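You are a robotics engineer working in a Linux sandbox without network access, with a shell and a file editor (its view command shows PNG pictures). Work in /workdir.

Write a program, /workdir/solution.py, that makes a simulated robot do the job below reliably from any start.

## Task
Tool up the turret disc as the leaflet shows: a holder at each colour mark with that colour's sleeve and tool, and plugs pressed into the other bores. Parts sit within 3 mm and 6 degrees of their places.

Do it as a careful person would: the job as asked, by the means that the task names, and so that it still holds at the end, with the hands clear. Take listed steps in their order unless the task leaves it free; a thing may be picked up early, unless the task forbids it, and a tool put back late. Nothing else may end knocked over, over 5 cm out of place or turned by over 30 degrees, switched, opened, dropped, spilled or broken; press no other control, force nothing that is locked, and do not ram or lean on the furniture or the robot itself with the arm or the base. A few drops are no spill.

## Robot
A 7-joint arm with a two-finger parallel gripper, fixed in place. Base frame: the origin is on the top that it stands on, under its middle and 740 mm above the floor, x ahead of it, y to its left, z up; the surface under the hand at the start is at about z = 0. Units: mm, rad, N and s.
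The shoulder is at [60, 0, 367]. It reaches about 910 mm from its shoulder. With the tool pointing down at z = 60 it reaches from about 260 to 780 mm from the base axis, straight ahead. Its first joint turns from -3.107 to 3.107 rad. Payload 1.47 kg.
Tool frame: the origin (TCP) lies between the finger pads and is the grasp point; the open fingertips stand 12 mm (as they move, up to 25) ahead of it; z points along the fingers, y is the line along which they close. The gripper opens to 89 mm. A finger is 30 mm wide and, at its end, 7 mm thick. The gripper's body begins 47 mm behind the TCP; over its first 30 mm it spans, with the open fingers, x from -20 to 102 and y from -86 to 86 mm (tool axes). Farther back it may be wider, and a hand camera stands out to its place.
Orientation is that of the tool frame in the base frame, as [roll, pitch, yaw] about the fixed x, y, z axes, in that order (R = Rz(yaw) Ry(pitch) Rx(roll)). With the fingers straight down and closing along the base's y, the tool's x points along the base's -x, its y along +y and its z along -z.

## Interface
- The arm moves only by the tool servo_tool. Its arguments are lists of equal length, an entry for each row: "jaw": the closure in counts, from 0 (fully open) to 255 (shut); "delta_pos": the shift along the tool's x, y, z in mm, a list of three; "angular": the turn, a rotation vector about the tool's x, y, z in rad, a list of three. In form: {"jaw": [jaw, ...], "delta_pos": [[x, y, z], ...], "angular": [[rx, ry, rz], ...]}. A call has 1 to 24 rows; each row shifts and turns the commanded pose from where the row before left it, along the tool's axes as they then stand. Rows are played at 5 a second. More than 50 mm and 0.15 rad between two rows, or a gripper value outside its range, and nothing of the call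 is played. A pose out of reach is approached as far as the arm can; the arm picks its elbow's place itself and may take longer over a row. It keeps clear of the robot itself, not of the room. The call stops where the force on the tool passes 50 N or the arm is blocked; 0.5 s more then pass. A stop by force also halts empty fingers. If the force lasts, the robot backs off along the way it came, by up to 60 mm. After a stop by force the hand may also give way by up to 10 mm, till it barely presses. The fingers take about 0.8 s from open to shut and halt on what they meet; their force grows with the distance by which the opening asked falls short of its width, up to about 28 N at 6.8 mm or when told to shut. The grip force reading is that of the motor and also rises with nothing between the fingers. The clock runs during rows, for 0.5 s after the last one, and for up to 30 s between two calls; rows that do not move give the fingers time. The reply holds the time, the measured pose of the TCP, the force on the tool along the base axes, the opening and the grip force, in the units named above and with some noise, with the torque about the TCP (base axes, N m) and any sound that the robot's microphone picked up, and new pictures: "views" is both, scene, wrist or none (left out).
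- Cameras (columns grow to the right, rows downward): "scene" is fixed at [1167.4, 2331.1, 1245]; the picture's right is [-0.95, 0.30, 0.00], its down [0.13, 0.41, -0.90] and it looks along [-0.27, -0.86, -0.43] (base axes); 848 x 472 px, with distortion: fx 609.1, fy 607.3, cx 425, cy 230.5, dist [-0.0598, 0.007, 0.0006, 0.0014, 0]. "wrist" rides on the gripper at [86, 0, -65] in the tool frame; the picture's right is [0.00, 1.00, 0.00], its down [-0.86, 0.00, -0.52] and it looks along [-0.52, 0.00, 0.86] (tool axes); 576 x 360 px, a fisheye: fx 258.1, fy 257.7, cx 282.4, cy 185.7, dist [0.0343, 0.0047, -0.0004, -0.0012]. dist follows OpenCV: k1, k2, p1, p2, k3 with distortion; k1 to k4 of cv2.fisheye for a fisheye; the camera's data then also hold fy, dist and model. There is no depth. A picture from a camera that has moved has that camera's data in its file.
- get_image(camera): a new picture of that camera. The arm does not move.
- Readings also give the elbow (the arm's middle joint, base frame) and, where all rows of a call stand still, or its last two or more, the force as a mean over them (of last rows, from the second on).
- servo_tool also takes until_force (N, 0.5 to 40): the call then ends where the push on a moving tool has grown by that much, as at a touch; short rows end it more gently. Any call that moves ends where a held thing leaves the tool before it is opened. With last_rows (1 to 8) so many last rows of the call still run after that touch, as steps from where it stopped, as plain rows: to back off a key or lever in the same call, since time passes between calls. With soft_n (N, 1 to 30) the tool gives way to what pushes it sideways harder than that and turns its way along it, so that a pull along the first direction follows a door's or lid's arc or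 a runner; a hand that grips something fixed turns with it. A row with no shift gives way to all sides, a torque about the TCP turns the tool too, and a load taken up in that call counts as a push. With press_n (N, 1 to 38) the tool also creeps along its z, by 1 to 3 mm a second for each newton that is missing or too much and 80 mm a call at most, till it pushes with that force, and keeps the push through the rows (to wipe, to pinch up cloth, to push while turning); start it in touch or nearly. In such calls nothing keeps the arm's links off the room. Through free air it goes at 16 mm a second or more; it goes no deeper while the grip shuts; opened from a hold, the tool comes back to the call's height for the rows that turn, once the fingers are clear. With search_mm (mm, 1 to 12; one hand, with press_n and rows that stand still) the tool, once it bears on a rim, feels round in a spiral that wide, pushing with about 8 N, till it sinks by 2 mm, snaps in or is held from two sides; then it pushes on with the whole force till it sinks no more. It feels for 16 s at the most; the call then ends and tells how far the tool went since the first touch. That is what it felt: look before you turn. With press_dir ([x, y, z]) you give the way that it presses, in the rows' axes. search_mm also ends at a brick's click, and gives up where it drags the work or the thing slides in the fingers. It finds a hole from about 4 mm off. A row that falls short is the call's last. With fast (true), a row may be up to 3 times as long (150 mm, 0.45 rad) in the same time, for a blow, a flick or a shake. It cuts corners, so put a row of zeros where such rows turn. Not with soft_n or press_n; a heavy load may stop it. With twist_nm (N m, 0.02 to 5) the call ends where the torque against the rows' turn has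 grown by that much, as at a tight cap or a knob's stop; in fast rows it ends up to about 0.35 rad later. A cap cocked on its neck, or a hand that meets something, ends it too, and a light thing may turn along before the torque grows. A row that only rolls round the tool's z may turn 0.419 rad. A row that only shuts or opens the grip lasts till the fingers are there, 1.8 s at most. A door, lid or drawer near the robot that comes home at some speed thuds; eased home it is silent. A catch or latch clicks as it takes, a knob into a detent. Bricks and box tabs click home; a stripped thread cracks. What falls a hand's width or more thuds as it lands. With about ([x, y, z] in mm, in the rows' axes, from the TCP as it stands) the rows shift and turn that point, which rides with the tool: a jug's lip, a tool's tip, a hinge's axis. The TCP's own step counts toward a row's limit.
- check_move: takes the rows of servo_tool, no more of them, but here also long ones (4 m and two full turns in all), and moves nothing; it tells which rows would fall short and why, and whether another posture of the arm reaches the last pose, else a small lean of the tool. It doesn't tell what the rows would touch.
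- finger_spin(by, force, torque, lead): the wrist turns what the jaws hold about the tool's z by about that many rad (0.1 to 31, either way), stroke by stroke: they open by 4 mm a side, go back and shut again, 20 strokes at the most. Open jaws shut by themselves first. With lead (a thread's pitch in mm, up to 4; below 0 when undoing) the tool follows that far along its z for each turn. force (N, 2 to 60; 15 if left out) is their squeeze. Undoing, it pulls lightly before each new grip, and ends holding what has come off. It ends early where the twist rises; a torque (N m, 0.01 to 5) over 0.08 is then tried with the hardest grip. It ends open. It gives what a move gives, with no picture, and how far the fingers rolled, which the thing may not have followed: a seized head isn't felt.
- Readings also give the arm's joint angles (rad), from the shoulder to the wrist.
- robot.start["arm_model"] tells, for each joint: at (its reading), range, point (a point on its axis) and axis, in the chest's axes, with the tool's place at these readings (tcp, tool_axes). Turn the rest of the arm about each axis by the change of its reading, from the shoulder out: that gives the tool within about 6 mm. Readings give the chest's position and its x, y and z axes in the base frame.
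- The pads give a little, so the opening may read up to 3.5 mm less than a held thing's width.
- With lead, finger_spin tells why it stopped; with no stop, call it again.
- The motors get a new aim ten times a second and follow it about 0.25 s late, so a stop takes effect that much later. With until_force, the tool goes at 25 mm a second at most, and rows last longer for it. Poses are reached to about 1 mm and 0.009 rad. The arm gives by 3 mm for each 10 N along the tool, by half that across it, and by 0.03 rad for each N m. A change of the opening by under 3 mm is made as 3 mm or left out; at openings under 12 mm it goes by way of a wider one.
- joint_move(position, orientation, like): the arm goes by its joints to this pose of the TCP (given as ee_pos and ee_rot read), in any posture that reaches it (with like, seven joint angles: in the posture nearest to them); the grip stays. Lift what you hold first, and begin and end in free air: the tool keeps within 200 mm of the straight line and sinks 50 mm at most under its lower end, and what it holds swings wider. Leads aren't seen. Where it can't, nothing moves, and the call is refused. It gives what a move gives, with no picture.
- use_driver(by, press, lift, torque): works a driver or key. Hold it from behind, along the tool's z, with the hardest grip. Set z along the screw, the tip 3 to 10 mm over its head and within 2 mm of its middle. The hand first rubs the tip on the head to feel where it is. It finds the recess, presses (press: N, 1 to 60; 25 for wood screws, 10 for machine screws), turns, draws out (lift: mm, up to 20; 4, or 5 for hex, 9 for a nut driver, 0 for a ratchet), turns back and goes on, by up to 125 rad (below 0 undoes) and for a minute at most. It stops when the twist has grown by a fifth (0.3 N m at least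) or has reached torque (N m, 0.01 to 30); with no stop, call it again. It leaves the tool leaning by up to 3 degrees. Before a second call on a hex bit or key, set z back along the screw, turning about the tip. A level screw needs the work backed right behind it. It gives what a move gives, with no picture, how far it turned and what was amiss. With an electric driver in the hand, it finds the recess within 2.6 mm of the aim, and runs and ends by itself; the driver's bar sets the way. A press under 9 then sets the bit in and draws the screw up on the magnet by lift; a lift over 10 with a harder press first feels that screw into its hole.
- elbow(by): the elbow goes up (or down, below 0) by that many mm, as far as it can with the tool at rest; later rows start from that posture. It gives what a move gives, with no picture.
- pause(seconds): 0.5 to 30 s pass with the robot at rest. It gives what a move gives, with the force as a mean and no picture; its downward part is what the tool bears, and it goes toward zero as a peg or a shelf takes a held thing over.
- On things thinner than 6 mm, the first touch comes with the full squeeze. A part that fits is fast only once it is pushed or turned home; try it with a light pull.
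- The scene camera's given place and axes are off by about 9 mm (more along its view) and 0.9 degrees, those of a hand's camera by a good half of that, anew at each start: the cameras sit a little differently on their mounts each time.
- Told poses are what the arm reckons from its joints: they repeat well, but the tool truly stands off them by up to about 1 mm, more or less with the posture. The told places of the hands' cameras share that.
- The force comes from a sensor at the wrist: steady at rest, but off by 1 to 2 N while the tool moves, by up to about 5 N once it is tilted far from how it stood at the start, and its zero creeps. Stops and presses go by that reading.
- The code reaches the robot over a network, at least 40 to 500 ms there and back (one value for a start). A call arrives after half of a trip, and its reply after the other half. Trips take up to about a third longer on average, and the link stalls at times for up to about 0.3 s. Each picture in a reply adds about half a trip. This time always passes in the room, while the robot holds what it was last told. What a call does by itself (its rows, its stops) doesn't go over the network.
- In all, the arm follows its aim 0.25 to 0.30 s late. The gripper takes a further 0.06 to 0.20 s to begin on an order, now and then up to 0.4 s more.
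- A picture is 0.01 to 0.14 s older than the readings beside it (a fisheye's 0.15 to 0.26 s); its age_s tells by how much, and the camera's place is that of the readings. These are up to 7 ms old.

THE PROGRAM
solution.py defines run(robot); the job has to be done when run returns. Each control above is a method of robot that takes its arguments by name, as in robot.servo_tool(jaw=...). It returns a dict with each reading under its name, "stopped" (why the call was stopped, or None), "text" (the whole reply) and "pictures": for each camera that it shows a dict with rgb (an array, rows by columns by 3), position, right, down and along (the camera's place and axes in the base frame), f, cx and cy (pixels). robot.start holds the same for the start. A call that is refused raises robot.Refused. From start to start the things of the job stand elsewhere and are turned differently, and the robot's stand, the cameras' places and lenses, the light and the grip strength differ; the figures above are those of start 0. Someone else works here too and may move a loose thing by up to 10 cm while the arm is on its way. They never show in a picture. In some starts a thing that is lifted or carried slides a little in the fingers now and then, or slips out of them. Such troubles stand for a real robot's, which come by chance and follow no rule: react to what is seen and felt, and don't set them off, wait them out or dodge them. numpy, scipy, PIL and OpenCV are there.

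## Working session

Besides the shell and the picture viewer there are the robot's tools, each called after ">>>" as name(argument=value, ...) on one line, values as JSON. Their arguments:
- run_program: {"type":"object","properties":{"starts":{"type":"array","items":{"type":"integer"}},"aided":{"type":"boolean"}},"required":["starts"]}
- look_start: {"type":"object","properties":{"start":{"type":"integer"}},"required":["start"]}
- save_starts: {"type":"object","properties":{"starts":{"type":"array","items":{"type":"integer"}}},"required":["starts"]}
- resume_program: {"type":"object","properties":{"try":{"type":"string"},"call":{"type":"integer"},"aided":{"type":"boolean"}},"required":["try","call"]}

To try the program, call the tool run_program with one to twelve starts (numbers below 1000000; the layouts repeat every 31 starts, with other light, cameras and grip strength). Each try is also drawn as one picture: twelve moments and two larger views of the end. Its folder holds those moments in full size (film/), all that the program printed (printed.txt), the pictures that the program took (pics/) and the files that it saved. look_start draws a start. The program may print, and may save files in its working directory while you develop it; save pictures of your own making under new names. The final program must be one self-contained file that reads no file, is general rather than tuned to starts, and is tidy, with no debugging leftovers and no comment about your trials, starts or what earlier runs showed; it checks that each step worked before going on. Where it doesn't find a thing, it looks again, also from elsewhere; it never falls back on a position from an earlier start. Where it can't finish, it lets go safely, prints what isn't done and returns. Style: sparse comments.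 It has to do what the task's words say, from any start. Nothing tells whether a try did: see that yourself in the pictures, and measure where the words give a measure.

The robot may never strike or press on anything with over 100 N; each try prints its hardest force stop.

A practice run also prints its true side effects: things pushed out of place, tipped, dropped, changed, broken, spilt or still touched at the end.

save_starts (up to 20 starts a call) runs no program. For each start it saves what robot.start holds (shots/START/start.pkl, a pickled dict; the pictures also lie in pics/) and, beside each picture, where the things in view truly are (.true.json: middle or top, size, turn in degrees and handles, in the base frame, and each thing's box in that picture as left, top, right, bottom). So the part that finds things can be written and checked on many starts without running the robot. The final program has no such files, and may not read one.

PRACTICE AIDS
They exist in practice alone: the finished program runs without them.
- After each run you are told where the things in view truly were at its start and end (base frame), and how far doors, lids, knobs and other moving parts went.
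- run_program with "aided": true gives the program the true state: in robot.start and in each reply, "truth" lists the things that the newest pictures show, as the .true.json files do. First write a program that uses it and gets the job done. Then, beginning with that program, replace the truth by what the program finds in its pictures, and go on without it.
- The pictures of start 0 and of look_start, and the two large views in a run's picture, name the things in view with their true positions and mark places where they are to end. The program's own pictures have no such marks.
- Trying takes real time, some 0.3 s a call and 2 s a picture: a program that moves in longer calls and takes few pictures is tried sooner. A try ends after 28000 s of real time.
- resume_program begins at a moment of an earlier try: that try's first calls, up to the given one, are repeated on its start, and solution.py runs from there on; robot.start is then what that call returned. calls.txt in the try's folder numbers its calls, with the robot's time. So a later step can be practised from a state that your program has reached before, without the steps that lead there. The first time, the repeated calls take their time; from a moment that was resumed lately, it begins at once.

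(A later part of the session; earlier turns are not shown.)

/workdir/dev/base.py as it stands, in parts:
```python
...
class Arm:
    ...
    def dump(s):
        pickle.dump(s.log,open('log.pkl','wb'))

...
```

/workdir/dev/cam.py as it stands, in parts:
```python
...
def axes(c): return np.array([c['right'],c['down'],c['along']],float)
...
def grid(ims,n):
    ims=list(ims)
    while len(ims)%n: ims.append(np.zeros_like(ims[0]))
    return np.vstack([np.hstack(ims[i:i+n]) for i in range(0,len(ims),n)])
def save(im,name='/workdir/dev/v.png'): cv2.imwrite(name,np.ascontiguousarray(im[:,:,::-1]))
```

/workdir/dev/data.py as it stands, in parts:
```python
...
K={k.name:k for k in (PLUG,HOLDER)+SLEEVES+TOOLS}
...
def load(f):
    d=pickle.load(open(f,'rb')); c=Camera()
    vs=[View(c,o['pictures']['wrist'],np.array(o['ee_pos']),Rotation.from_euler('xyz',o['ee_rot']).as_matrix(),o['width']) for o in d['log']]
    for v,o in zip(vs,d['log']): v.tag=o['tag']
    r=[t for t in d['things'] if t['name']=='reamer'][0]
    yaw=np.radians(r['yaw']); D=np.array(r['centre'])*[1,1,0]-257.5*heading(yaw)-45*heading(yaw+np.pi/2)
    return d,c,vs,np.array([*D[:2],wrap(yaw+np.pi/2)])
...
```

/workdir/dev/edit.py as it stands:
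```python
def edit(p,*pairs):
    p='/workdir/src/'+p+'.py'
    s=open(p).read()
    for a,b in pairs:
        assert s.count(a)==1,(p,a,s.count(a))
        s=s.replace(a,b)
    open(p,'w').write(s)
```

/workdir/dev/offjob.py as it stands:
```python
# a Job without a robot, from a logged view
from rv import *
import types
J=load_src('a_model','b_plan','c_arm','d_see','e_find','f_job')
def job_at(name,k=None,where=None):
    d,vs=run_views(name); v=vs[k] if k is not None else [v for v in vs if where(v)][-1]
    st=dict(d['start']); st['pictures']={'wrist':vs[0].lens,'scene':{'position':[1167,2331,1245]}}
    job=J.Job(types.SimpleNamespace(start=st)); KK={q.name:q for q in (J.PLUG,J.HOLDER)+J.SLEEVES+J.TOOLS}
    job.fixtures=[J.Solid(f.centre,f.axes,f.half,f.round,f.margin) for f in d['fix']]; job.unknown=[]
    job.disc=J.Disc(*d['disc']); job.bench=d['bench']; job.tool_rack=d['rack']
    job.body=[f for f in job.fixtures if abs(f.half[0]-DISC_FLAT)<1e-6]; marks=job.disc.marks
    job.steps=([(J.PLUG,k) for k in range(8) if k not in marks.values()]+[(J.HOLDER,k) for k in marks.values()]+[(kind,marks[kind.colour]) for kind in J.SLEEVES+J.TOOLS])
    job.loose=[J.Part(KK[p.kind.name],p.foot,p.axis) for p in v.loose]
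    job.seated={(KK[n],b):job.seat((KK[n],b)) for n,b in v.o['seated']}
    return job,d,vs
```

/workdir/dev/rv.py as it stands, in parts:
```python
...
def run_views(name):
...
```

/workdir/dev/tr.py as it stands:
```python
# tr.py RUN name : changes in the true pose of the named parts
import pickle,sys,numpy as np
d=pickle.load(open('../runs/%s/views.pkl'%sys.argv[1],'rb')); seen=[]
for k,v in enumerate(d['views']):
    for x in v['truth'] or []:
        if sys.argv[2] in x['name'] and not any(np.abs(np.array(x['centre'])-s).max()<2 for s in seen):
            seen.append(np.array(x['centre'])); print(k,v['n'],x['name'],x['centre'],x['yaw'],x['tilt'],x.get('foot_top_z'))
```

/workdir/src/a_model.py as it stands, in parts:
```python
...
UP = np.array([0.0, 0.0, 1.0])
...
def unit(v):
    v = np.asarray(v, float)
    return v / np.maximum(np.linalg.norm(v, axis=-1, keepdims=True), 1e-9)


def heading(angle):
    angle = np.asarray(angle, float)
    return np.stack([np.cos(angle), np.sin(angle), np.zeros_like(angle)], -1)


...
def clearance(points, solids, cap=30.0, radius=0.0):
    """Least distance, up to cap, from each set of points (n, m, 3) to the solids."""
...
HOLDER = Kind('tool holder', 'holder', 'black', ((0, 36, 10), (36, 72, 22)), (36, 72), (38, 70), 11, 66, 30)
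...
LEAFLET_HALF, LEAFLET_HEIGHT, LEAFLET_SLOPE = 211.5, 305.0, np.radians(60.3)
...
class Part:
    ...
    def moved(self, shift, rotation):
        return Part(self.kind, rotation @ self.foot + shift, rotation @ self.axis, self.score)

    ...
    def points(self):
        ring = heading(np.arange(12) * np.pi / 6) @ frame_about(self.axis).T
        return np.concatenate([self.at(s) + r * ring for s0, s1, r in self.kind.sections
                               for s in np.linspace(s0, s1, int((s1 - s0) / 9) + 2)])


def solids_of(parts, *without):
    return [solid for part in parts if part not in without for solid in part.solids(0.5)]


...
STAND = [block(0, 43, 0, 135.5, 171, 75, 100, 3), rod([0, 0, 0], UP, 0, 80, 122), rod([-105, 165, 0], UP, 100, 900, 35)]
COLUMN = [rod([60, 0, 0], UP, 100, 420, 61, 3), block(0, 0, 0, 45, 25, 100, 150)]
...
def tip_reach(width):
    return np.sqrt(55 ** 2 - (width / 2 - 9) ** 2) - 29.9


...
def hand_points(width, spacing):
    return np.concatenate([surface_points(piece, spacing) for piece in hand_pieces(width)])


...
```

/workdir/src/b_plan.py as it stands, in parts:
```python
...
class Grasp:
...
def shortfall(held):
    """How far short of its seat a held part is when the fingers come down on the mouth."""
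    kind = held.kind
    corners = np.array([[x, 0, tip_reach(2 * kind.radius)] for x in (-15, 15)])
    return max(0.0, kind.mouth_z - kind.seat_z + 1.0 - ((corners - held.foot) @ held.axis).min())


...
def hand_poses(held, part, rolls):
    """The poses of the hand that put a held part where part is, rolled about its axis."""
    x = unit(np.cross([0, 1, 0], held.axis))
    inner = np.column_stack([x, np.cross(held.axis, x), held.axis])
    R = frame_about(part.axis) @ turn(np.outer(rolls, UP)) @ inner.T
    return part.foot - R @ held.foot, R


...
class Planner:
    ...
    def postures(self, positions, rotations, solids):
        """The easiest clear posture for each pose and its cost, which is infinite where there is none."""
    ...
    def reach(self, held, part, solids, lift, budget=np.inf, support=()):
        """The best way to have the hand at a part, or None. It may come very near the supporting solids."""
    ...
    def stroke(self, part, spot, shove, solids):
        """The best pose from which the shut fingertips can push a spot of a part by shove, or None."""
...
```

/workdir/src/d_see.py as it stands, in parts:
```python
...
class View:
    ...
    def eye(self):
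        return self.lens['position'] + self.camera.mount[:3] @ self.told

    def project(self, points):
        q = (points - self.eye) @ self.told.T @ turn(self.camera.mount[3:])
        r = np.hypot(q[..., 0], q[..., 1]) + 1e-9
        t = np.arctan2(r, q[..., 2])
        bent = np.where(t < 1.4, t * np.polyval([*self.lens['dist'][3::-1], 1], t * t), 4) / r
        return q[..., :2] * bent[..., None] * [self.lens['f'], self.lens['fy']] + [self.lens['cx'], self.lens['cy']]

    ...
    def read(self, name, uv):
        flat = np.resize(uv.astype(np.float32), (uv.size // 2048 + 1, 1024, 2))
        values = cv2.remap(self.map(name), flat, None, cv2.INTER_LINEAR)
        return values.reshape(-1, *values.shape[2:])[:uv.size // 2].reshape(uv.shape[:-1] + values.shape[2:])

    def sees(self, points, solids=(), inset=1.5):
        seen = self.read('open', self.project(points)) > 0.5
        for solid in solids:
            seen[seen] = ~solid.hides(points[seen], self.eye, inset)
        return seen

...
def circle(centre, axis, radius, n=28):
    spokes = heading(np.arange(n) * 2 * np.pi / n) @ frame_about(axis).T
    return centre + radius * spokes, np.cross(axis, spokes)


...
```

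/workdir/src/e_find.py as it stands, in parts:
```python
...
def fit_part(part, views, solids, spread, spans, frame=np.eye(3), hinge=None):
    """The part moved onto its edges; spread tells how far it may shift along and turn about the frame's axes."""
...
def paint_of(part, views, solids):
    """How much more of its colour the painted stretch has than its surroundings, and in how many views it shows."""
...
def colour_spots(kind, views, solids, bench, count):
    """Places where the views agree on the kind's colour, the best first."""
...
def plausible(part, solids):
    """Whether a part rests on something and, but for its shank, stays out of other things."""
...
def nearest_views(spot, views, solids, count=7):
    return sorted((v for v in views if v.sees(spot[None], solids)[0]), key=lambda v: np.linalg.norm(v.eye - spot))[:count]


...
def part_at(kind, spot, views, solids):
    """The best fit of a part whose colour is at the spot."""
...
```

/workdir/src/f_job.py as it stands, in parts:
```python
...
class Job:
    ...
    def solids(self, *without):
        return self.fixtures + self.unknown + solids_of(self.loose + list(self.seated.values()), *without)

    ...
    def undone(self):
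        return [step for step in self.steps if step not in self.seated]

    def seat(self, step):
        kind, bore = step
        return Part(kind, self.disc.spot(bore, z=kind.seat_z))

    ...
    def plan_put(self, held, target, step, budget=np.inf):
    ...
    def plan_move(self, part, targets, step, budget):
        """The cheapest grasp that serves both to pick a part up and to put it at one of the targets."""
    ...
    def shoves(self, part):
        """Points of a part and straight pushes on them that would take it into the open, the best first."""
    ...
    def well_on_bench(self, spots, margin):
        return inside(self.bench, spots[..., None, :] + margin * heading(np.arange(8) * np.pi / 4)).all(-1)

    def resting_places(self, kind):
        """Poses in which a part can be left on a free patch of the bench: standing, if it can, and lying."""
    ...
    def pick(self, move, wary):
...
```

View /workdir/dev/v.png

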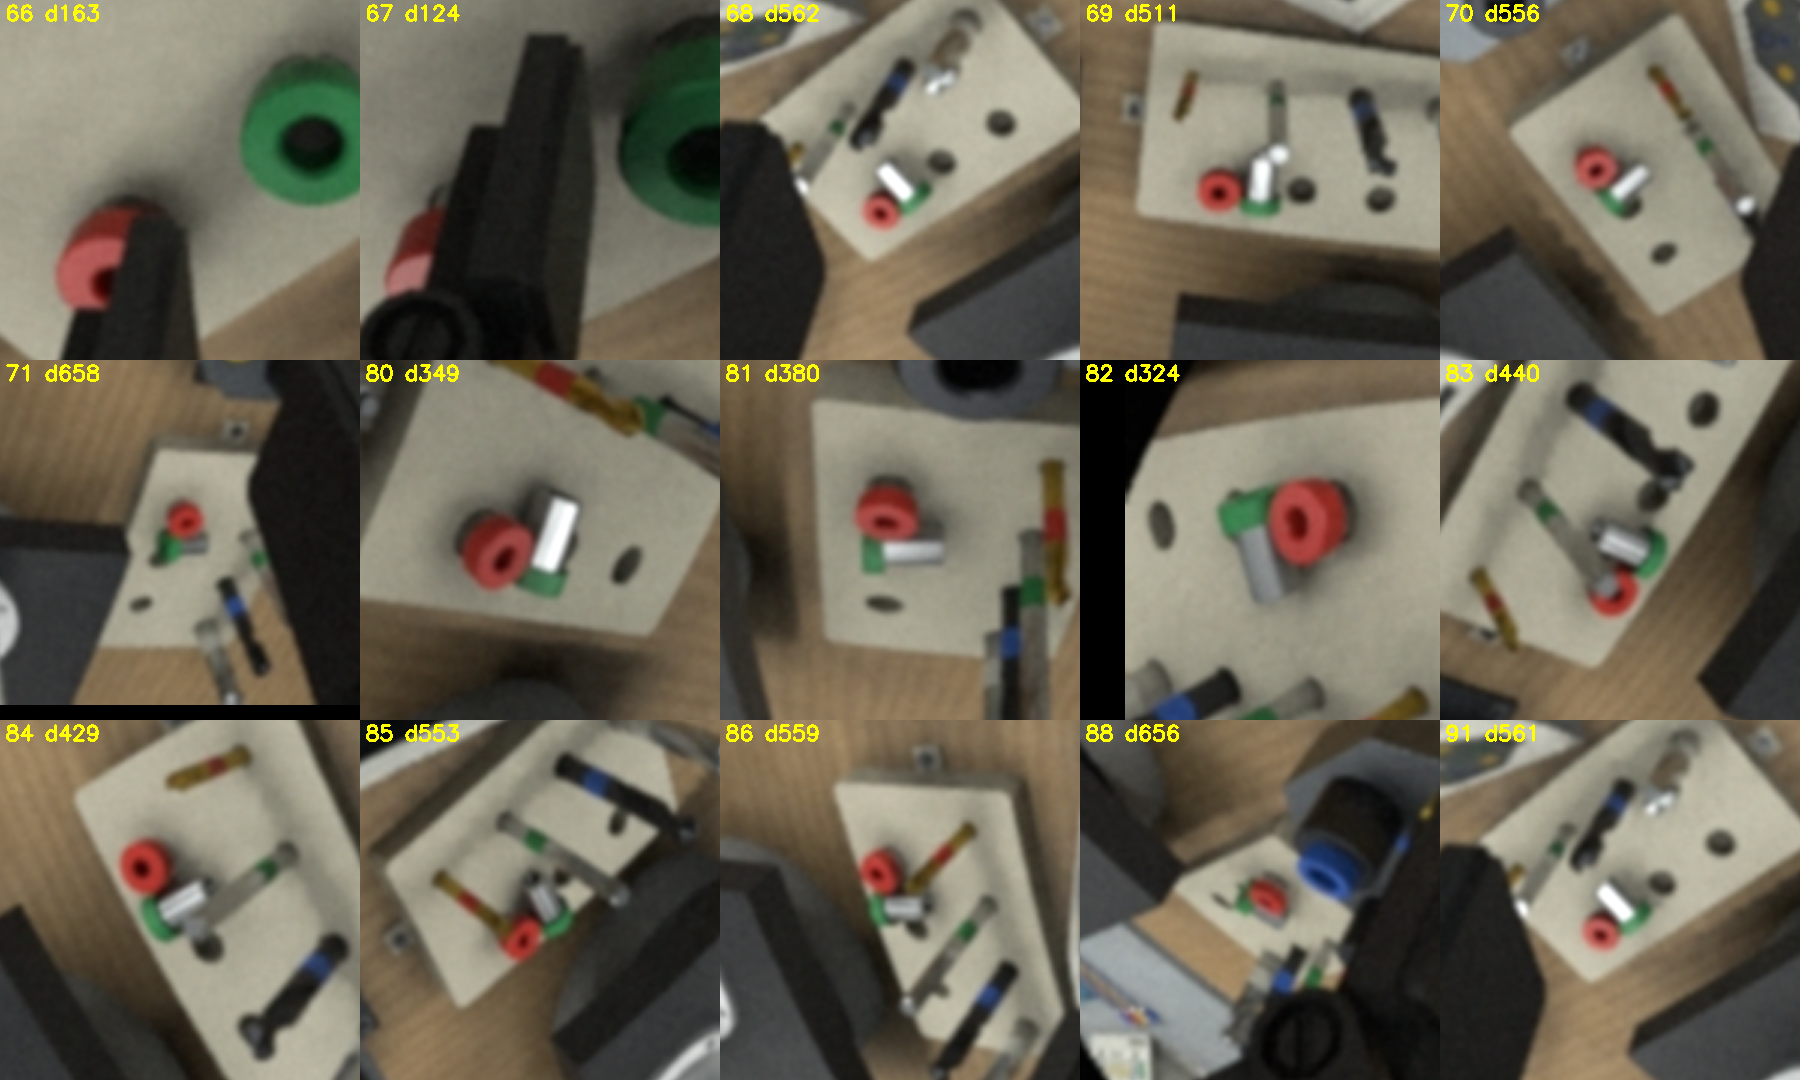

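```bash
cd /workdir/dev
OMP_NUM_THREADS=1 python3 - <<'E'
from rv import *
d,vs=run_views('019_start136')
V=vs[68:83]
v=vs[82]
known=[p for p in v.loose if p.kind.group=='tool']+list(v.seated.values())
sol=d['fix']+STAND+COLUMN+solids_of(known)
k=K['green sleeve']
t=time.time(); sp=colour_spots(k,V,sol,d['bench'],6); print(time.time()-t, np.array(sp))
true=Part(k,np.array([94.4,-220,35.5]),unit([-0.05,0.989,0.105]))
red=[p for p in v.loose if p.kind.name=='red sleeve']
for s in (sol,sol+solids_of(red)):
    nv=nearest_views(true.head,V,s); print([x.number for x in nv])
    f=fit_part(true,nv,s,[2.5,2.5,1,.03,.03,.12],(5,3,2)); print(f.foot,f.axis,f.score,paint_of(f,nv,s),plausible(f,s))
    for x in sp[:3]:
        t=time.time(); p=part_at(k,x,V,s); print(x,p.foot,p.axis,p.score,time.time()-t)
d,vs=run_views('019_start137')
V=vs[42:57]; v=vs[56]
known=[p for p in v.loose if abs(p.foot[0]-571)>3]+list(v.seated.values())
sol=d['fix']+STAND+COLUMN+solids_of(known)
sp=colour_spots(HOLDER,V,sol,d['bench'],4); print(np.array(sp))
for yaw in (155,):
    a=heading(np.radians(yaw)); true=Part(HOLDER,np.array([568,-476,22.])-36*a,a)
    nv=nearest_views(true.head,V,sol); print([x.number for x in nv])
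    f=fit_part(true,nv,sol,[2.5,2.5,1,.03,.03,.12],(5,3,2)); print(f.foot,f.axis,f.score,paint_of(f,nv,sol),plausible(f,sol))
E
```

```text
4.580209016799927 [[ 998.68 -142.18   36.26]
 [ 998.7  -102.25   35.8 ]
 [ 998.58  -67.46   36.53]
 [ 998.58 -201.72   36.01]
 [ 998.36    8.57   36.45]
 [ 979.91   92.45   57.36]]
[82, 80, 81, 69, 70, 68, 71]
[  94.61 -220.33   33.79] [-0.06  0.99  0.13] 0.5707040971519988 (0.5767578482627869, 7) True
[ 998.68 -142.18   36.26] [ 995.84 -144.97    0.  ] [0. 0. 1.] 0.20738056886173659 3.677405595779419
[ 998.7  -102.25   35.8 ] [985.16 -97.91   4.61] [ 0.51 -0.33  0.79] 0.30045047222772675 3.5970041751861572
[998.58 -67.46  36.53] [988.5  -58.03   3.18] [ 0.45 -0.34  0.83] 0.2694914026950732 3.594574213027954
[82, 80, 81, 69, 70, 68, 71]
[  94.37 -220.43   33.99] [-0.04  0.99  0.13] 0.6118366917486138 (0.6376205086708069, 7) True
[ 998.68 -142.18   36.26] [ 995.84 -144.97    0.  ] [0. 0. 1.] 0.20738056886173659 3.680224895477295
[ 998.7  -102.25   35.8 ] [985.16 -97.91   4.61] [ 0.51 -0.33  0.79] 0.30045047222772675 3.6543304920196533
[998.58 -67.46  36.53] [988.5  -58.03   3.18] [ 0.45 -0.34  0.83] 0.2694914026950732 3.6973764896392822
[[ 552.29 -477.8    12.54]
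 [-205.23 -708.86   60.78]
 [ 344.09 -382.1    60.1 ]
 [-253.57 -637.9    24.63]]
[55, 49, 48, 45, 46]
[ 600.15 -492.36   22.98] [-0.91  0.41 -0.03] 0.5456604902882409 (0.7675088047981262, 5) True
```

```bash
cd /workdir/dev; OMP_NUM_THREADS=1 python3 - <<'E'
from rv import *
d,vs=run_views('019_start137')
f=[s for s in d['fix'] if abs(s.half[0]-LEAFLET_HALF)<1e-6][0]
best=max(vs[:16],key=lambda v:v.sees(f.centre+np.array([[a,b,4] for a in np.linspace(-200,200,9) for b in np.linspace(-140,140,7)])@f.axes.T).mean()/np.linalg.norm(v.eye-f.centre))
u,w=np.meshgrid(np.arange(-215,215,.33),np.arange(155,-155,-.33))
pts=f.centre+np.stack([u,w,0*u+3],-1)@f.axes.T
ims=[]
for v in sorted(vs,key=lambda v:-v.sees(pts[::40,::40]).mean()**3/np.linalg.norm(v.eye-f.centre)*max(0,unit(v.eye-f.centre)@f.axes[:,2]))[:1]:
    ims.append(np.clip(v.read('image',v.project(pts))*100,0,255).astype(np.uint8))
cam.save(ims[0],'/workdir/dev/w.png') if 'path' in cam.save.__code__.co_varnames else cam.save(ims[0])
E
ls -la v.png w.png
```

```text
-rw-r--r-- 1 agent agent  844776 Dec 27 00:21 v.png
-rw-r--r-- 1 agent agent 3479742 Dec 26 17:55 w.png
```

View /workdir/dev/v.png

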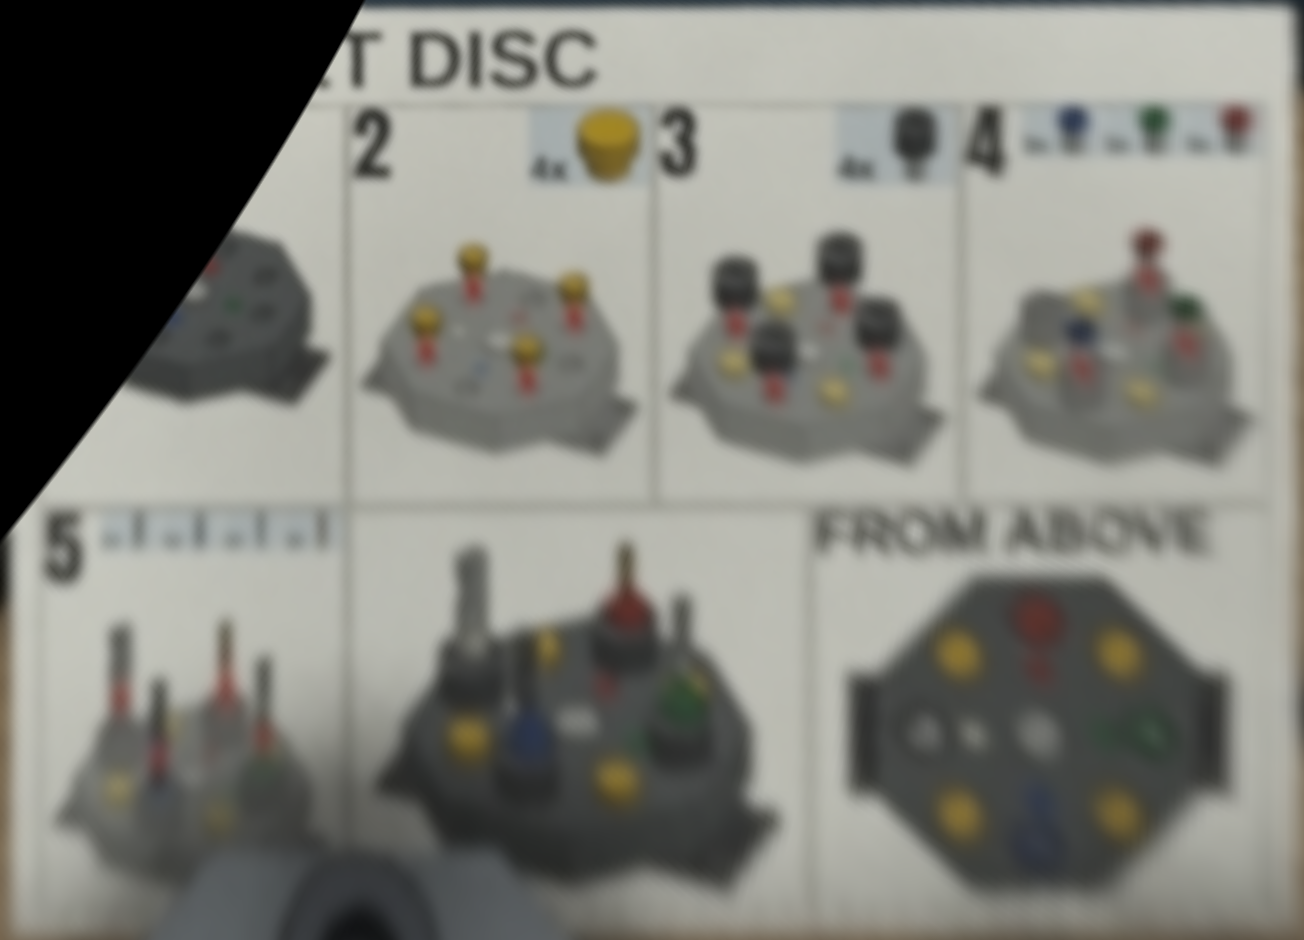

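```bash
cd /workdir/dev; cat > drops.py <<'E'
# synthetic resting poses of displaced parts -> drops.pkl
from offjob import *
import copy
def rest(kind,xy,yaw,solids):
    s=np.linspace(0,kind.length,int(kind.length/4)+1); r=np.array([max(c for a,b,c in kind.sections if a<=x<=b) for x in s])
    com=sum((a+b)/2*(b-a)*c*c for a,b,c in kind.sections)/sum((b-a)*c*c for a,b,c in kind.sections)
    best=None
    for pitch in np.radians(np.r_[0,np.arange(-48,49,3)]):
        a=np.cos(pitch)*heading(yaw)+np.sin(pitch)*UP
        p=J.Part(kind,np.array([*xy,0])-com*a,a); pts=p.points()
        zs=np.arange(130,2,-1.0); c=J.clearance(pts+zs[:,None,None]*UP,solids+[J.BENCH],3)
        z=zs[np.argmax(c<0)]+1 if (c<0).any() else 3
        if best is None or z<best[0]: best=(z,p.moved(z*UP,np.eye(3)),pitch)
    return best
def state(run,kind_name,nth):
    d,vs=run_views(run); ks=[v.number for v,w in zip(vs[1:],vs) if v.held and v.held.kind.name==kind_name and not w.held]
    k=ks[min(nth,len(ks)-1)]
    job,_,_=job_at(run,k); prev=[p for p in vs[k-1].loose if p.kind.name==kind_name and not any(np.allclose(p.foot,q.foot) for q in vs[k].loose)]
    return job,k,prev[0].foot
if __name__=='__main__':
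    rng=np.random.default_rng(1); out=[]
    runs=[os.path.basename(r) for r in sorted(glob.glob('/workdir/runs/01[4589]_*')) if os.path.exists(r+'/views.pkl') and 'tooled up' in open(r+'/printed.txt').read()]
    print(len(runs))
    names=['blanking plug']*2+['tool holder']*4+['blue sleeve','green sleeve','red sleeve','core drill','twist drill','reamer','spot drill']
    for run in runs:
        for name in rng.choice(names,8,replace=False):
            try: job,k,origin=state(run,name,rng.integers(4))
            except Exception as e: continue
            step=job.undone()[0]; kind=step[0]
            if kind.name!=name: continue
            u=rng.random(); t=0 if u<0.5 else 1 if u>0.85 else rng.random()
            at=origin*(1-t)+t*job.seat(step).foot
            sol=job.solids()+J.STAND
            for _ in range(30):
                xy=at[:2]+rng.normal(0,45 if kind.group in('tool','holder') else 32,2)
                if not job.well_on_bench(np.array([*xy,0]),20): continue
                z,p,pitch=rest(kind,xy,rng.uniform(0,6.28),sol)
                floor=max([h for h in (0,26,66) if J.clearance(np.array([[[*xy,h-1]]]),job.fixtures+[J.BENCH])[0]<0])
                if z<floor+kind.radius+(22 if kind.group=='tool' else 4) and abs(pitch)<0.7: break
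            else: continue
            out.append((run,k,name,p.foot,p.axis,floor,t)); print(run,k,name,p.foot.round(),p.axis,floor,round(t,1),flush=True)
    pickle.dump(out,open('drops.pkl','wb'))
E
OMP_NUM_THREADS=1 timeout 570 python3 drops.py > drops.txt 2>&1; head -3 drops.txt; wc -l drops.txt; tail -3 drops.txt
```

```text
22
014_start3 73 red sleeve [  78. -467.   12.] [-0.48  0.88  0.05] 0 0.0
014_start3 44 tool holder [ 637. -331.   48.] [-0.82  0.57  0.  ] 26 0
177 drops.txt
019_start148 53 tool holder [ 676. -399.   22.] [0.9  0.44 0.  ] 0 0.1
019_start148 90 spot drill [181. -80.   4.] [ 0.3  -0.9   0.31] 0 0
019_start148 48 tool holder [ 756. -296.   25.] [ 0.08 -1.    0.  ] 0 0
```

```bash
cd /workdir/dev; cat > dropeval.py <<'E'
from offjob import *
cases=pickle.load(open('drops.pkl','rb')); KK={q.name:q for q in (J.PLUG,J.HOLDER)+J.SLEEVES+J.TOOLS}
def case(i):
    run,k,name,foot,axis,floor,t=cases[i]; job,d,vs=job_at(run,k); p=J.Part(KK[name],foot,axis,0.8); job.loose.append(p); return job,p,job.undone()[0]
def solve(job,p,step):
    m=job.plan_move(p,[job.seat(step)],step,26)
    if m: return 'direct %.0f'%m.cost
    for targets in filter(None,job.resting_places(p.kind)):
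        m=job.plan_move(p,targets,None,45)
        if m: return 'shift %.0f %s'%(m.cost,'up' if m.target.upright else 'flat')
    for spot,shove in job.shoves(p)[:30]:
        if job.planner.stroke(p,spot,shove,job.solids(p)): return 'push'
    return 'none'
if __name__=='__main__':
    for i in range(int(sys.argv[1]),len(cases),int(sys.argv[2])):
        job,p,step=case(i); t=time.time(); r=solve(job,p,step)
        print(i,cases[i][0],p.kind.name.replace(' ','_'),cases[i][5],r,'%.0fs'%(time.time()-t),p.at(p.kind.length/2).round(),p.axis,flush=True)
E
(OMP_NUM_THREADS=1 nohup python3 dropeval.py 0 2 > de0.txt 2>&1 &); (OMP_NUM_THREADS=1 nohup python3 dropeval.py 1 2 > de1.txt 2>&1 &); sleep 560; cat de0.txt de1.txt | wc -l;  cat de0.txt de1.txt | awk '{print $3,$5}' | sort | uniq -c
```

```text
176
     24 blanking_plug direct
      1 blanking_plug none
      1 blanking_plug push
      1 blanking_plug shift
      6 blue_sleeve direct
      3 blue_sleeve none
      5 blue_sleeve shift
     11 core_drill direct
      2 core_drill none
      3 core_drill push
      1 core_drill shift
      3 green_sleeve direct
      3 green_sleeve none
      7 green_sleeve shift
      6 reamer direct
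      1 reamer none
      5 red_sleeve direct
      2 red_sleeve none
      2 red_sleeve push
      4 red_sleeve shift
     11 spot_drill direct
      2 spot_drill none
      2 spot_drill push
      1 spot_drill shift
     38 tool_holder direct
      3 tool_holder none
      6 tool_holder push
     10 tool_holder shift
      9 twist_drill direct
      2 twist_drill none
      1 twist_drill push
```

```bash
cd /workdir/dev; cat de0.txt de1.txt | grep -E "none|push" | sort -k5,5 -k3,3; cat > sketch.py <<'E'
# top view of a job state
from offjob import *
def sketch(job,p,extra=(),half=170,z=1.15,text=''):
    n=int(2*half*z); im=np.full((n,n,3),235,np.uint8); c=p.at(p.kind.length/2)
    P=lambda q:np.round(np.stack([(q[:,0]-c[0])*z+n/2,n/2-(q[:,1]-c[1])*z],1)).astype(np.int32)
    cv2.fillConvexPoly(im,P(job.bench),(225,200,160))
    for s in sorted(job.solids(p)+J.STAND,key=lambda s:(s.centre+s.extent)[2]):
        if s.half.max()>1000: continue
        g=np.array([[np.cos(a),np.sin(a),k] for a in np.arange(16)*np.pi/8 for k in(-1,1)]) if s.round else np.array([[a,b,k] for a in(-1,1) for b in(-1,1) for k in(-1,1)])
        h=int(np.clip(230-1.4*(s.centre+s.extent)[2],40,255)); hull=cv2.convexHull(P(s.centre+(g*s.half)@s.axes.T))
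        cv2.fillConvexPoly(im,hull,(h,h,h)); cv2.polylines(im,[hull],True,(0,0,0),1)
    for s in p.solids():
        g=np.array([[np.cos(a),np.sin(a),k] for a in np.arange(16)*np.pi/8 for k in(-1,1)]); cv2.fillConvexPoly(im,cv2.convexHull(P(s.centre+(g*s.half)@s.axes.T)),(255,0,0))
    for q in extra:
        for u in P(q): cv2.circle(im,tuple(int(x) for x in u),1,(0,0,255),-1)
    cv2.putText(im,text,(3,15),0,.5,(0,140,0),2); return im
if __name__=='__main__':
    from dropeval import case
    cam.save(cam.grid([sketch(*case(int(i))[:2],text=i+' '+case(int(i))[1].kind.name) for i in sys.argv[1:]],5))
E
OMP_NUM_THREADS=1 python3 sketch.py $(cat de0.txt de1.txt | grep none | awk '{print $1}' | sort -n)
```

```text
77 018_start35 blanking_plug 26 none 23s [592. 238.  38.] [-0.27  0.91  0.31]
134 019_start134 blue_sleeve 26 none 4s [   2. -179.   39.] [ 0.99 -0.13  0.05]
55 018_start109 blue_sleeve 66 none 31s [ 146. -234.   75.] [0.74 0.57 0.36]
93 018_start38 blue_sleeve 26 none 10s [270.  -3.  39.] [ 0.32 -0.95  0.05]
151 019_start142 core_drill 66 none 21s [ 431. -332.   75.] [-0.87 -0.5   0.05]
35 015_start64 core_drill 0 none 16s [605. -88.  10.] [-0.89  0.46  0.  ]
113 018_start93 green_sleeve 26 none 23s [ 218. -170.   39.] [ 0.04 -1.    0.05]
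22 015_start113 green_sleeve 26 none 19s [233. -94.  39.] [-0.01 -1.    0.05]
8 014_start5 green_sleeve 66 none 1s [ 368. -229.   79.] [-0.88  0.47  0.05]
37 015_start64 reamer 0 none 9s [ 344. -120.   25.] [ 0.87  0.38 -0.31]
45 015_start79 red_sleeve 26 none 10s [177. -50.  35.] [ 0.46 -0.81  0.36]
73 018_start35 red_sleeve 66 none 54s [532.  87.  76.] [-0.65  0.71  0.26]
75 018_start35 spot_drill 0 none 14s [359. -26.  25.] [ 0.17  0.87 -0.45]
88 018_start38 spot_drill 66 none 16s [349. 198.  71.] [0.65 0.76 0.  ]
11 014_start5 tool_holder 0 none 12s [ 749. -373.   22.] [-0.36 -0.93  0.  ]
175 019_start148 tool_holder 0 none 7s [ 759. -332.   25.] [ 0.08 -1.    0.  ]
96 018_start39 tool_holder 0 none 9s [ 170. -373.   25.] [-0.88  0.45 -0.1 ]
24 015_start56 twist_drill 0 none 7s [ 179. -269.    8.] [-0.93 -0.38  0.  ]
40 015_start79 twist_drill 26 none 10s [ 201. -119.   34.] [0.04 1.   0.  ]
48 018_start109 blanking_plug 0 push 16s [ 352. -193.   12.] [ 0.9  -0.31  0.31]
126 019_start133 core_drill 66 push 1s [ 396. -178.   84.] [ 0.94 -0.29 -0.16]
23 015_start113 core_drill 26 push 13s [ 160. -225.   36.] [-0.33  0.94  0.  ]
79 018_start35 core_drill 66 push 20s [540. 149.  75.] [ 0.35 -0.93 -0.1 ]
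129 019_start134 red_sleeve 0 push 12s [342. -89.  13.] [ 0.97 -0.26  0.05]
94 018_start38 red_sleeve 0 push 3s [246. 115.  15.] [0.99 0.06 0.16]
124 019_start133 spot_drill 26 push 3s [ 133. -350.   35.] [-0.93  0.1   0.36]
19 015_start113 spot_drill 0 push 4s [251. -43.  18.] [-0.27  0.91 -0.31]
112 018_start93 tool_holder 0 push 2s [575.  94.  22.] [ 0.23 -0.97  0.  ]
159 019_start143 tool_holder 0 push 1s [ 399. -280.   22.] [-0.25  0.97  0.  ]
173 019_start148 tool_holder 0 push 3s [ 709. -384.   22.] [0.9  0.44 0.  ]
20 015_start113 tool_holder 0 push 4s [516. 127.  23.] [-0.77  0.64  0.  ]
47 015_start79 tool_holder 0 push 2s [712. 172.  22.] [-0.    0.99  0.1 ]
70 018_start32 tool_holder 0 push 1s [ 376. -307.   21.] [ 0.03 -1.    0.05]
127 019_start133 twist_drill 0 push 6s [ 249. -177.   20.] [-0.29 -0.95  0.16]
```

View /workdir/dev/v.png

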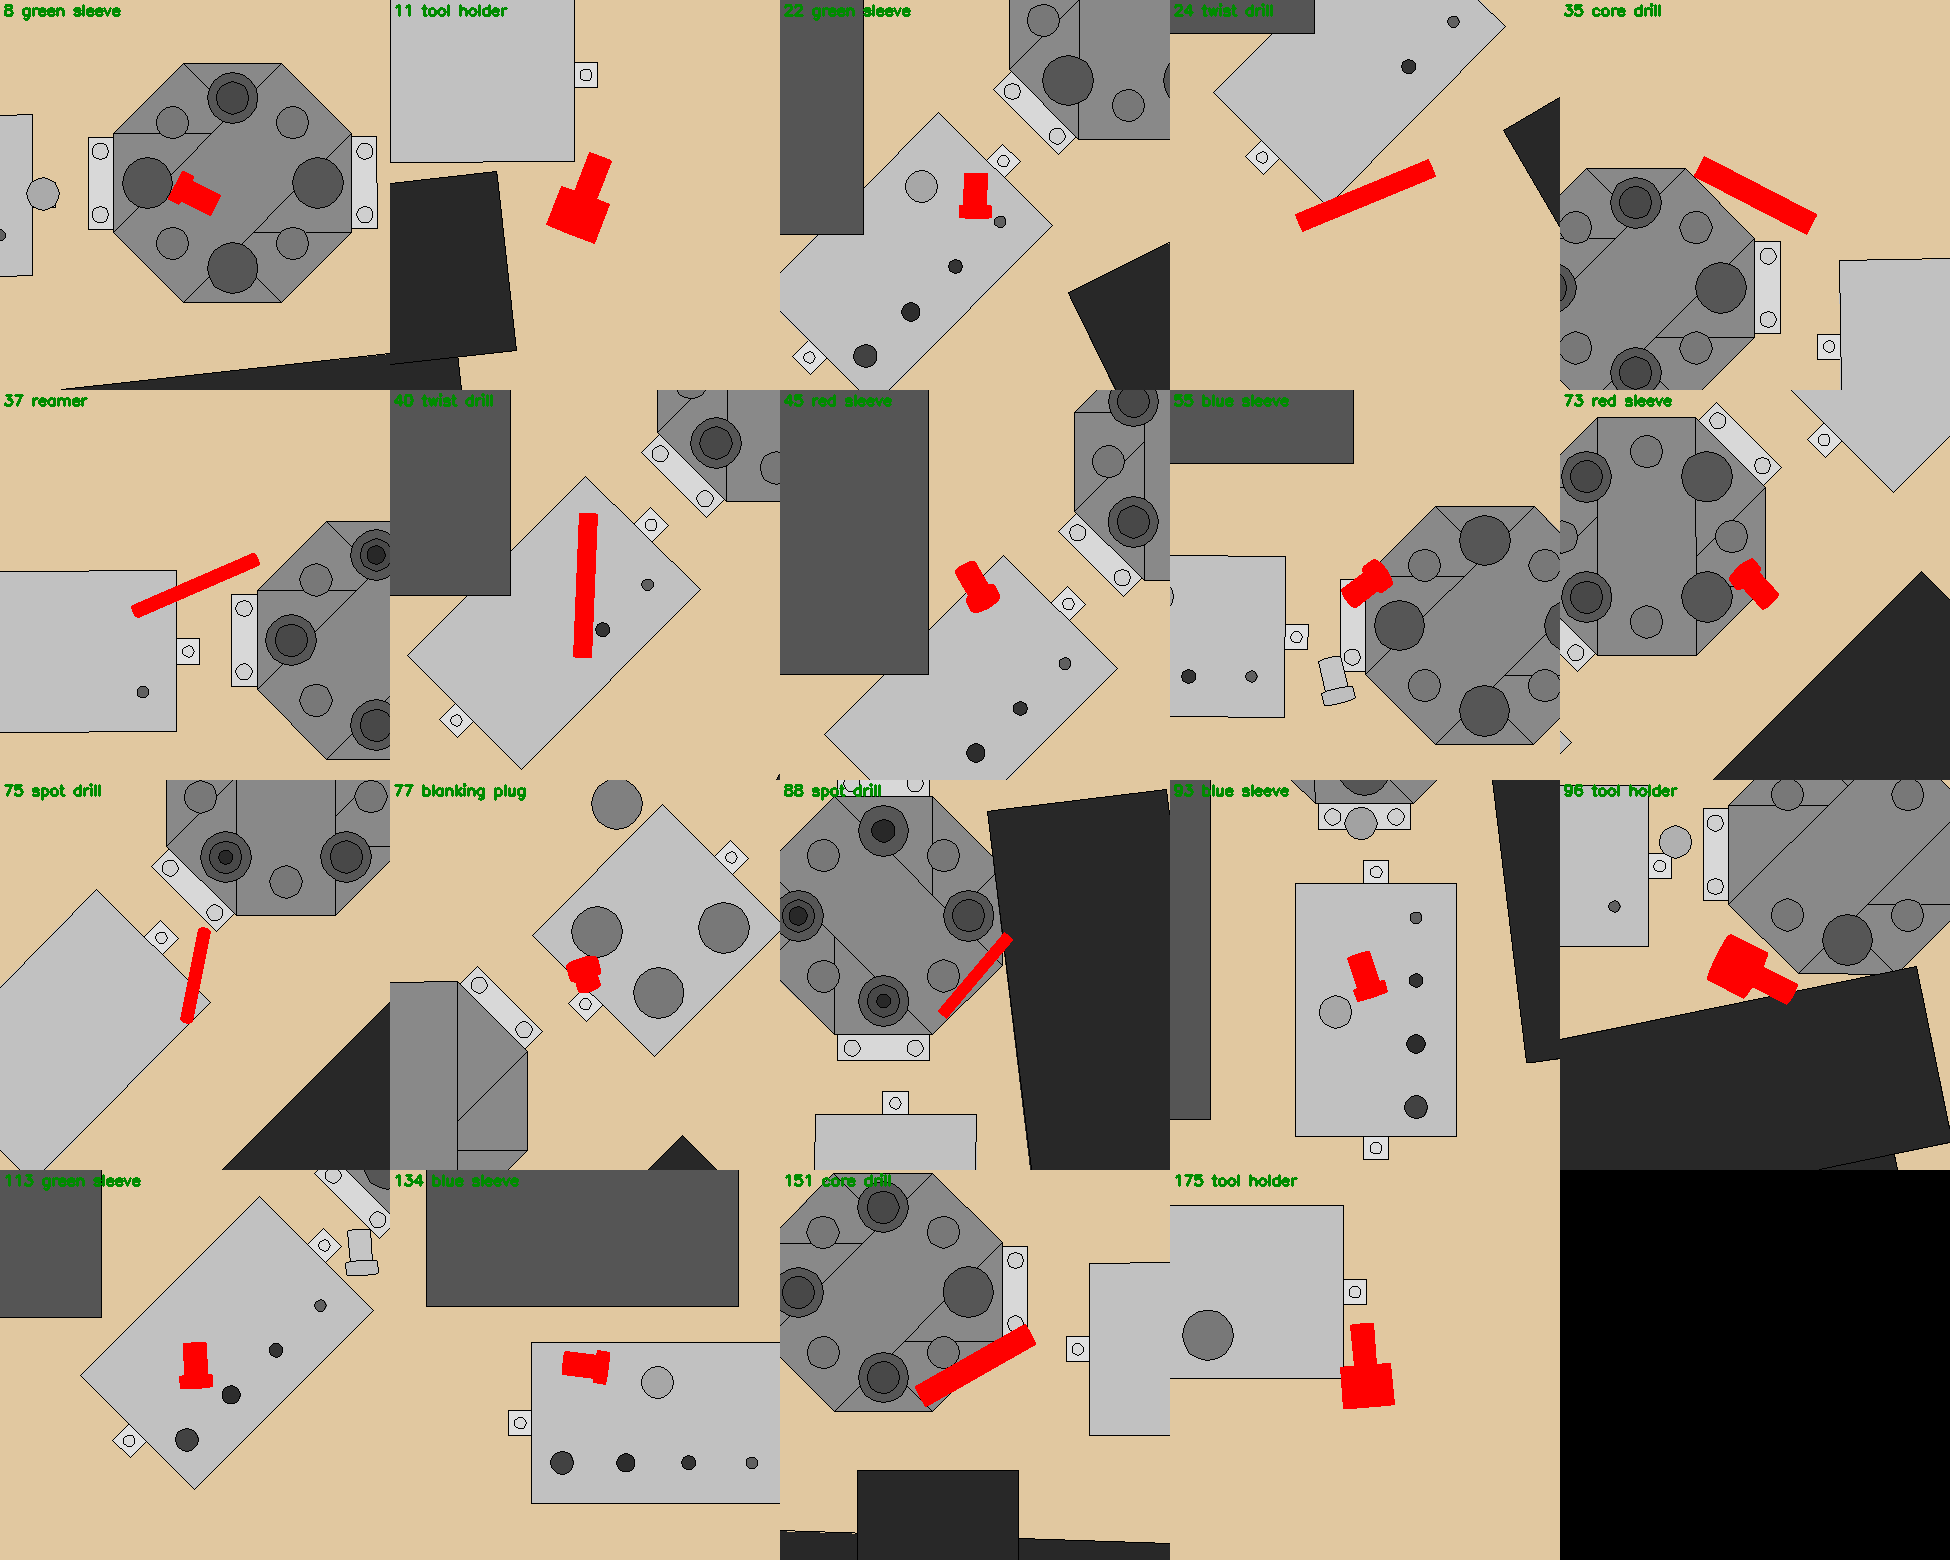

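```bash
cd /workdir/dev; cp -r ../src ../dev/src_019; python3 - <<'E'
from edit import edit
edit('a_model',
("from dataclasses import dataclass, field\n","from dataclasses import dataclass, field, replace\n"),
("    grip: tuple         # the stretch that the pads may hold\n","    grip: tuple = field(compare=False)      # the stretch that the pads may hold\n"),
("""    @property
    def middle(self):
""","""    @property
    def girth(self):
        return 2 * max(r for s0, _, r in self.sections if s0 < self.grip[1])

    @property
    def middle(self):
"""))
edit('b_plan',
("""    tip = tip_reach(2 * kind.radius)
    return 0.5""","""    tip = tip_reach(kind.girth)
    return 0.5"""),
("[[x, 0, tip_reach(2 * kind.radius)] for x","[[x, 0, tip_reach(kind.girth)] for x"),
("""def grasps_for(kind):
    tip, (g0, g1) = tip_reach(2 * kind.radius), kind.grip
    wanted = min(g1 - g0 - 3, 22)
    if kind.group == 'tool':
        spots = [(s, depth) for s in (g1 - 14, max(g0 + 12, 0.55 * kind.length)) for depth in (3.5, 12)]
    else:
""","""def grasps_for(kind, by_shank=False):
    \"\"\"Grasps, the best first. Those by the shank only serve to shift a part.\"\"\"
    if by_shank:
        kind = replace(kind, grip=kind.sections[0][:2])
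    tip, (g0, g1) = tip_reach(kind.girth), kind.grip
    wanted = min(g1 - g0 - 3, 22)
    if kind.group == 'tool':
        places = (12, 27, 42) if by_shank else (g1 - 14, max(g0 + 12, 0.55 * kind.length))
        spots = [(s, depth) for s in places for depth in (3.5, 12)]
    else:
"""),
("""                if overlap >= 0.55 * wanted and points[np.abs(points[:, 0]) < 32, 2].min(initial=0) > -42:
                    cost = 3.5 * abs(lean) + (x / 7) ** 2 + 4 * max(0, 1 - overlap / wanted) + 0.12 * shortfall(held)
                    seen_end_on = 0.45 < lean < 1.2
                    grasps.append(Grasp(held, cost + seen_end_on))
""","""                if overlap < 0.55 * wanted or points[np.abs(points[:, 0]) < 32, 2].min(initial=0) < -42:
                    continue
                cost = (x / 7) ** 2 + 4 * max(0, 1 - overlap / wanted)
                if not by_shank:
                    seen_end_on = 0.45 < lean < 1.2
                    grasps.append(Grasp(held, cost + 3.5 * abs(lean) + 0.12 * shortfall(held) + seen_end_on))
                elif clearance(hand_points(kind.girth, 5)[None], held.solids()[1:])[0] > 1.5:
                    grasps.append(Grasp(held, cost + 3.5 * abs(held.axis[2]) + 12))
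"""),
("""        side, shut = unit(np.cross(rotation[:, 1], UP)), 2 * held.kind.radius
        back = np.arctan2(-rotation[:, 2] @ side, -rotation[2, 2])
""","""        side, shut = unit(np.cross(rotation[:, 1], UP)), held.kind.girth
        above = np.cross(side, rotation[:, 1])
        back = np.arctan2(-rotation[:, 2] @ side, -rotation[:, 2] @ above)
"""),
("        ways = [np.cos(a) * UP + np.sin(a) * side for a in slants]","        ways = [np.cos(a) * above + np.sin(a) * side for a in slants]"),
("""        rolls = np.radians(np.arange(0, 360, 5)) if abs(part.axis[2]) > 0.96 else np.radians([-90, 90])
        positions, R = hand_poses(held, part, rolls)
        keep = R[:, 2, 2] < 0.15
        widths = 2 * part.kind.radius + np.array([7, 14])
""","""        positions, R = hand_poses(held, part, np.radians(np.arange(0, 360, 5 if abs(part.axis[2]) > 0.96 else 10)))
        keep = (R[:, 2, 2] < 0.15) & (np.abs(R[:, 2, 1]) < 0.66)
        widths = held.kind.girth + np.array([7, 14])
"""),
("""        joints, strain = self.postures(positions, R, solids)
        best = None
""","""        joints, strain = self.postures(positions, R, solids)
        slope, best = np.abs(R[:, 2, 1]), None
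        strain += 6 * slope
"""),
("widths[int(room[k] > 11)]","widths[int(room[k] > 11 + 25 * slope[k])]"),
)
edit('f_job',
("""    def plan_put(self, held, target, step, budget=np.inf):
        if step is None:
            return self.planner.reach(held, target.moved(UP, np.eye(3)), self.solids(), 6, budget)
""","""    def plan_put(self, held, target, step, budget=np.inf, taken=None):
        if step is None:
            return self.planner.reach(held, target.moved(UP, np.eye(3)), self.solids(taken), 6, budget)
"""),
("for solid in self.solids(*socket) if solid not in support]","for solid in self.solids(taken, *socket) if solid not in support]"),
("""        for grasp in grasps_for(part.kind):
            if grasp.cost > budget - 3:
                break
""","""        for grasp in grasps_for(part.kind) + (grasps_for(part.kind, True) if step is None else []):
            if grasp.cost > budget - 3:
                continue
"""),
("budget - grasp.cost - pick.cost)\n","budget - grasp.cost - pick.cost, part)\n"),
("abs(self.arm.width + 1 - 2 * self.held.kind.radius)","abs(self.arm.width + 1 - self.held.kind.girth)"),
("self.held = Part(part.kind, held.foot * [1, 0, 1]","self.held = Part(move.held.kind, held.foot * [1, 0, 1]"),
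)
E
cat > de.sh <<'E'
#!/bin/sh
# de.sh ids... : evaluate the given cases on two cores
cd /workdir/dev; echo "$@" | tr ' ' '\n' | OMP_NUM_THREADS=1 xargs -n 3 -P 2 python3 dropeval.py
E
chmod +x de.sh; sed -i 's/for i in range(int(sys.argv\[1\]),len(cases),int(sys.argv\[2\])):/for i in map(int,sys.argv[1:]):/' dropeval.py
cat de0.txt de1.txt | grep -E "none|push" | awk '{print $1}' | sort -n > hard.txt
timeout 570 ./de.sh $(cat hard.txt) | cut -c1-70 | sort -k5,5
```

```text
112 018_start93 tool_holder 0 direct 19 1s [575.  94.  22.] [ 0.23 -0.
151 019_start142 core_drill 66 direct 21 3s [ 431. -332.   75.] [-0.87
37 015_start64 reamer 0 direct 12 2s [ 344. -120.   25.] [ 0.87  0.38 
45 015_start79 red_sleeve 26 direct 12 2s [177. -50.  35.] [ 0.46 -0.8
79 018_start35 core_drill 66 direct 11 4s [540. 149.  75.] [ 0.35 -0.9
40 015_start79 twist_drill 26 none 15s [ 201. -119.   34.] [0.04 1.   
88 018_start38 spot_drill 66 none 19s [349. 198.  71.] [0.65 0.76 0.  
96 018_start39 tool_holder 0 none 10s [ 170. -373.   25.] [-0.88  0.45
124 019_start133 spot_drill 26 push 5s [ 133. -350.   35.] [-0.93  0.1
159 019_start143 tool_holder 0 push 2s [ 399. -280.   22.] [-0.25  0.9
19 015_start113 spot_drill 0 push 8s [251. -43.  18.] [-0.27  0.91 -0.
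48 018_start109 blanking_plug 0 push 17s [ 352. -193.   12.] [ 0.9  -0
70 018_start32 tool_holder 0 push 3s [ 376. -307.   21.] [ 0.03 -1.   
94 018_start38 red_sleeve 0 push 5s [246. 115.  15.] [0.99 0.06 0.16]
11 014_start5 tool_holder 0 shift 10 flat 4s [ 749. -373.   22.] [-0.3
113 018_start93 green_sleeve 26 shift 38 flat 3s [ 218. -170.   39.] [
126 019_start133 core_drill 66 shift 17 flat 3s [ 396. -178.   84.] [ 
127 019_start133 twist_drill 0 shift 14 flat 2s [ 249. -177.   20.] [-
129 019_start134 red_sleeve 0 shift 22 flat 3s [342. -89.  13.] [ 0.97
134 019_start134 blue_sleeve 26 shift 13 flat 5s [   2. -179.   39.] [
173 019_start148 tool_holder 0 shift 14 flat 3s [ 709. -384.   22.] [0
175 019_start148 tool_holder 0 shift 26 up 3s [ 759. -332.   25.] [ 0.
20 015_start113 tool_holder 0 shift 25 flat 4s [516. 127.  23.] [-0.77
22 015_start113 green_sleeve 26 shift 19 flat 6s [233. -94.  39.] [-0.
23 015_start113 core_drill 26 shift 14 flat 3s [ 160. -225.   36.] [-0
24 015_start56 twist_drill 0 shift 13 flat 2s [ 179. -269.    8.] [-0.
35 015_start64 core_drill 0 shift 14 flat 3s [605. -88.  10.] [-0.89  
47 015_start79 tool_holder 0 shift 13 flat 6s [712. 172.  22.] [-0.   
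55 018_start109 blue_sleeve 66 shift 24 flat 6s [ 146. -234.   75.] [0
73 018_start35 red_sleeve 66 shift 19 flat 5s [532.  87.  76.] [-0.65 
75 018_start35 spot_drill 0 shift 18 flat 13s [359. -26.  25.] [ 0.17 
77 018_start35 blanking_plug 26 shift 19 flat 3s [592. 238.  38.] [-0.
8 014_start5 green_sleeve 66 shift 14 flat 3s [ 368. -229.   79.] [-0.
93 018_start38 blue_sleeve 26 shift 20 flat 3s [270.  -3.  39.] [ 0.32
```

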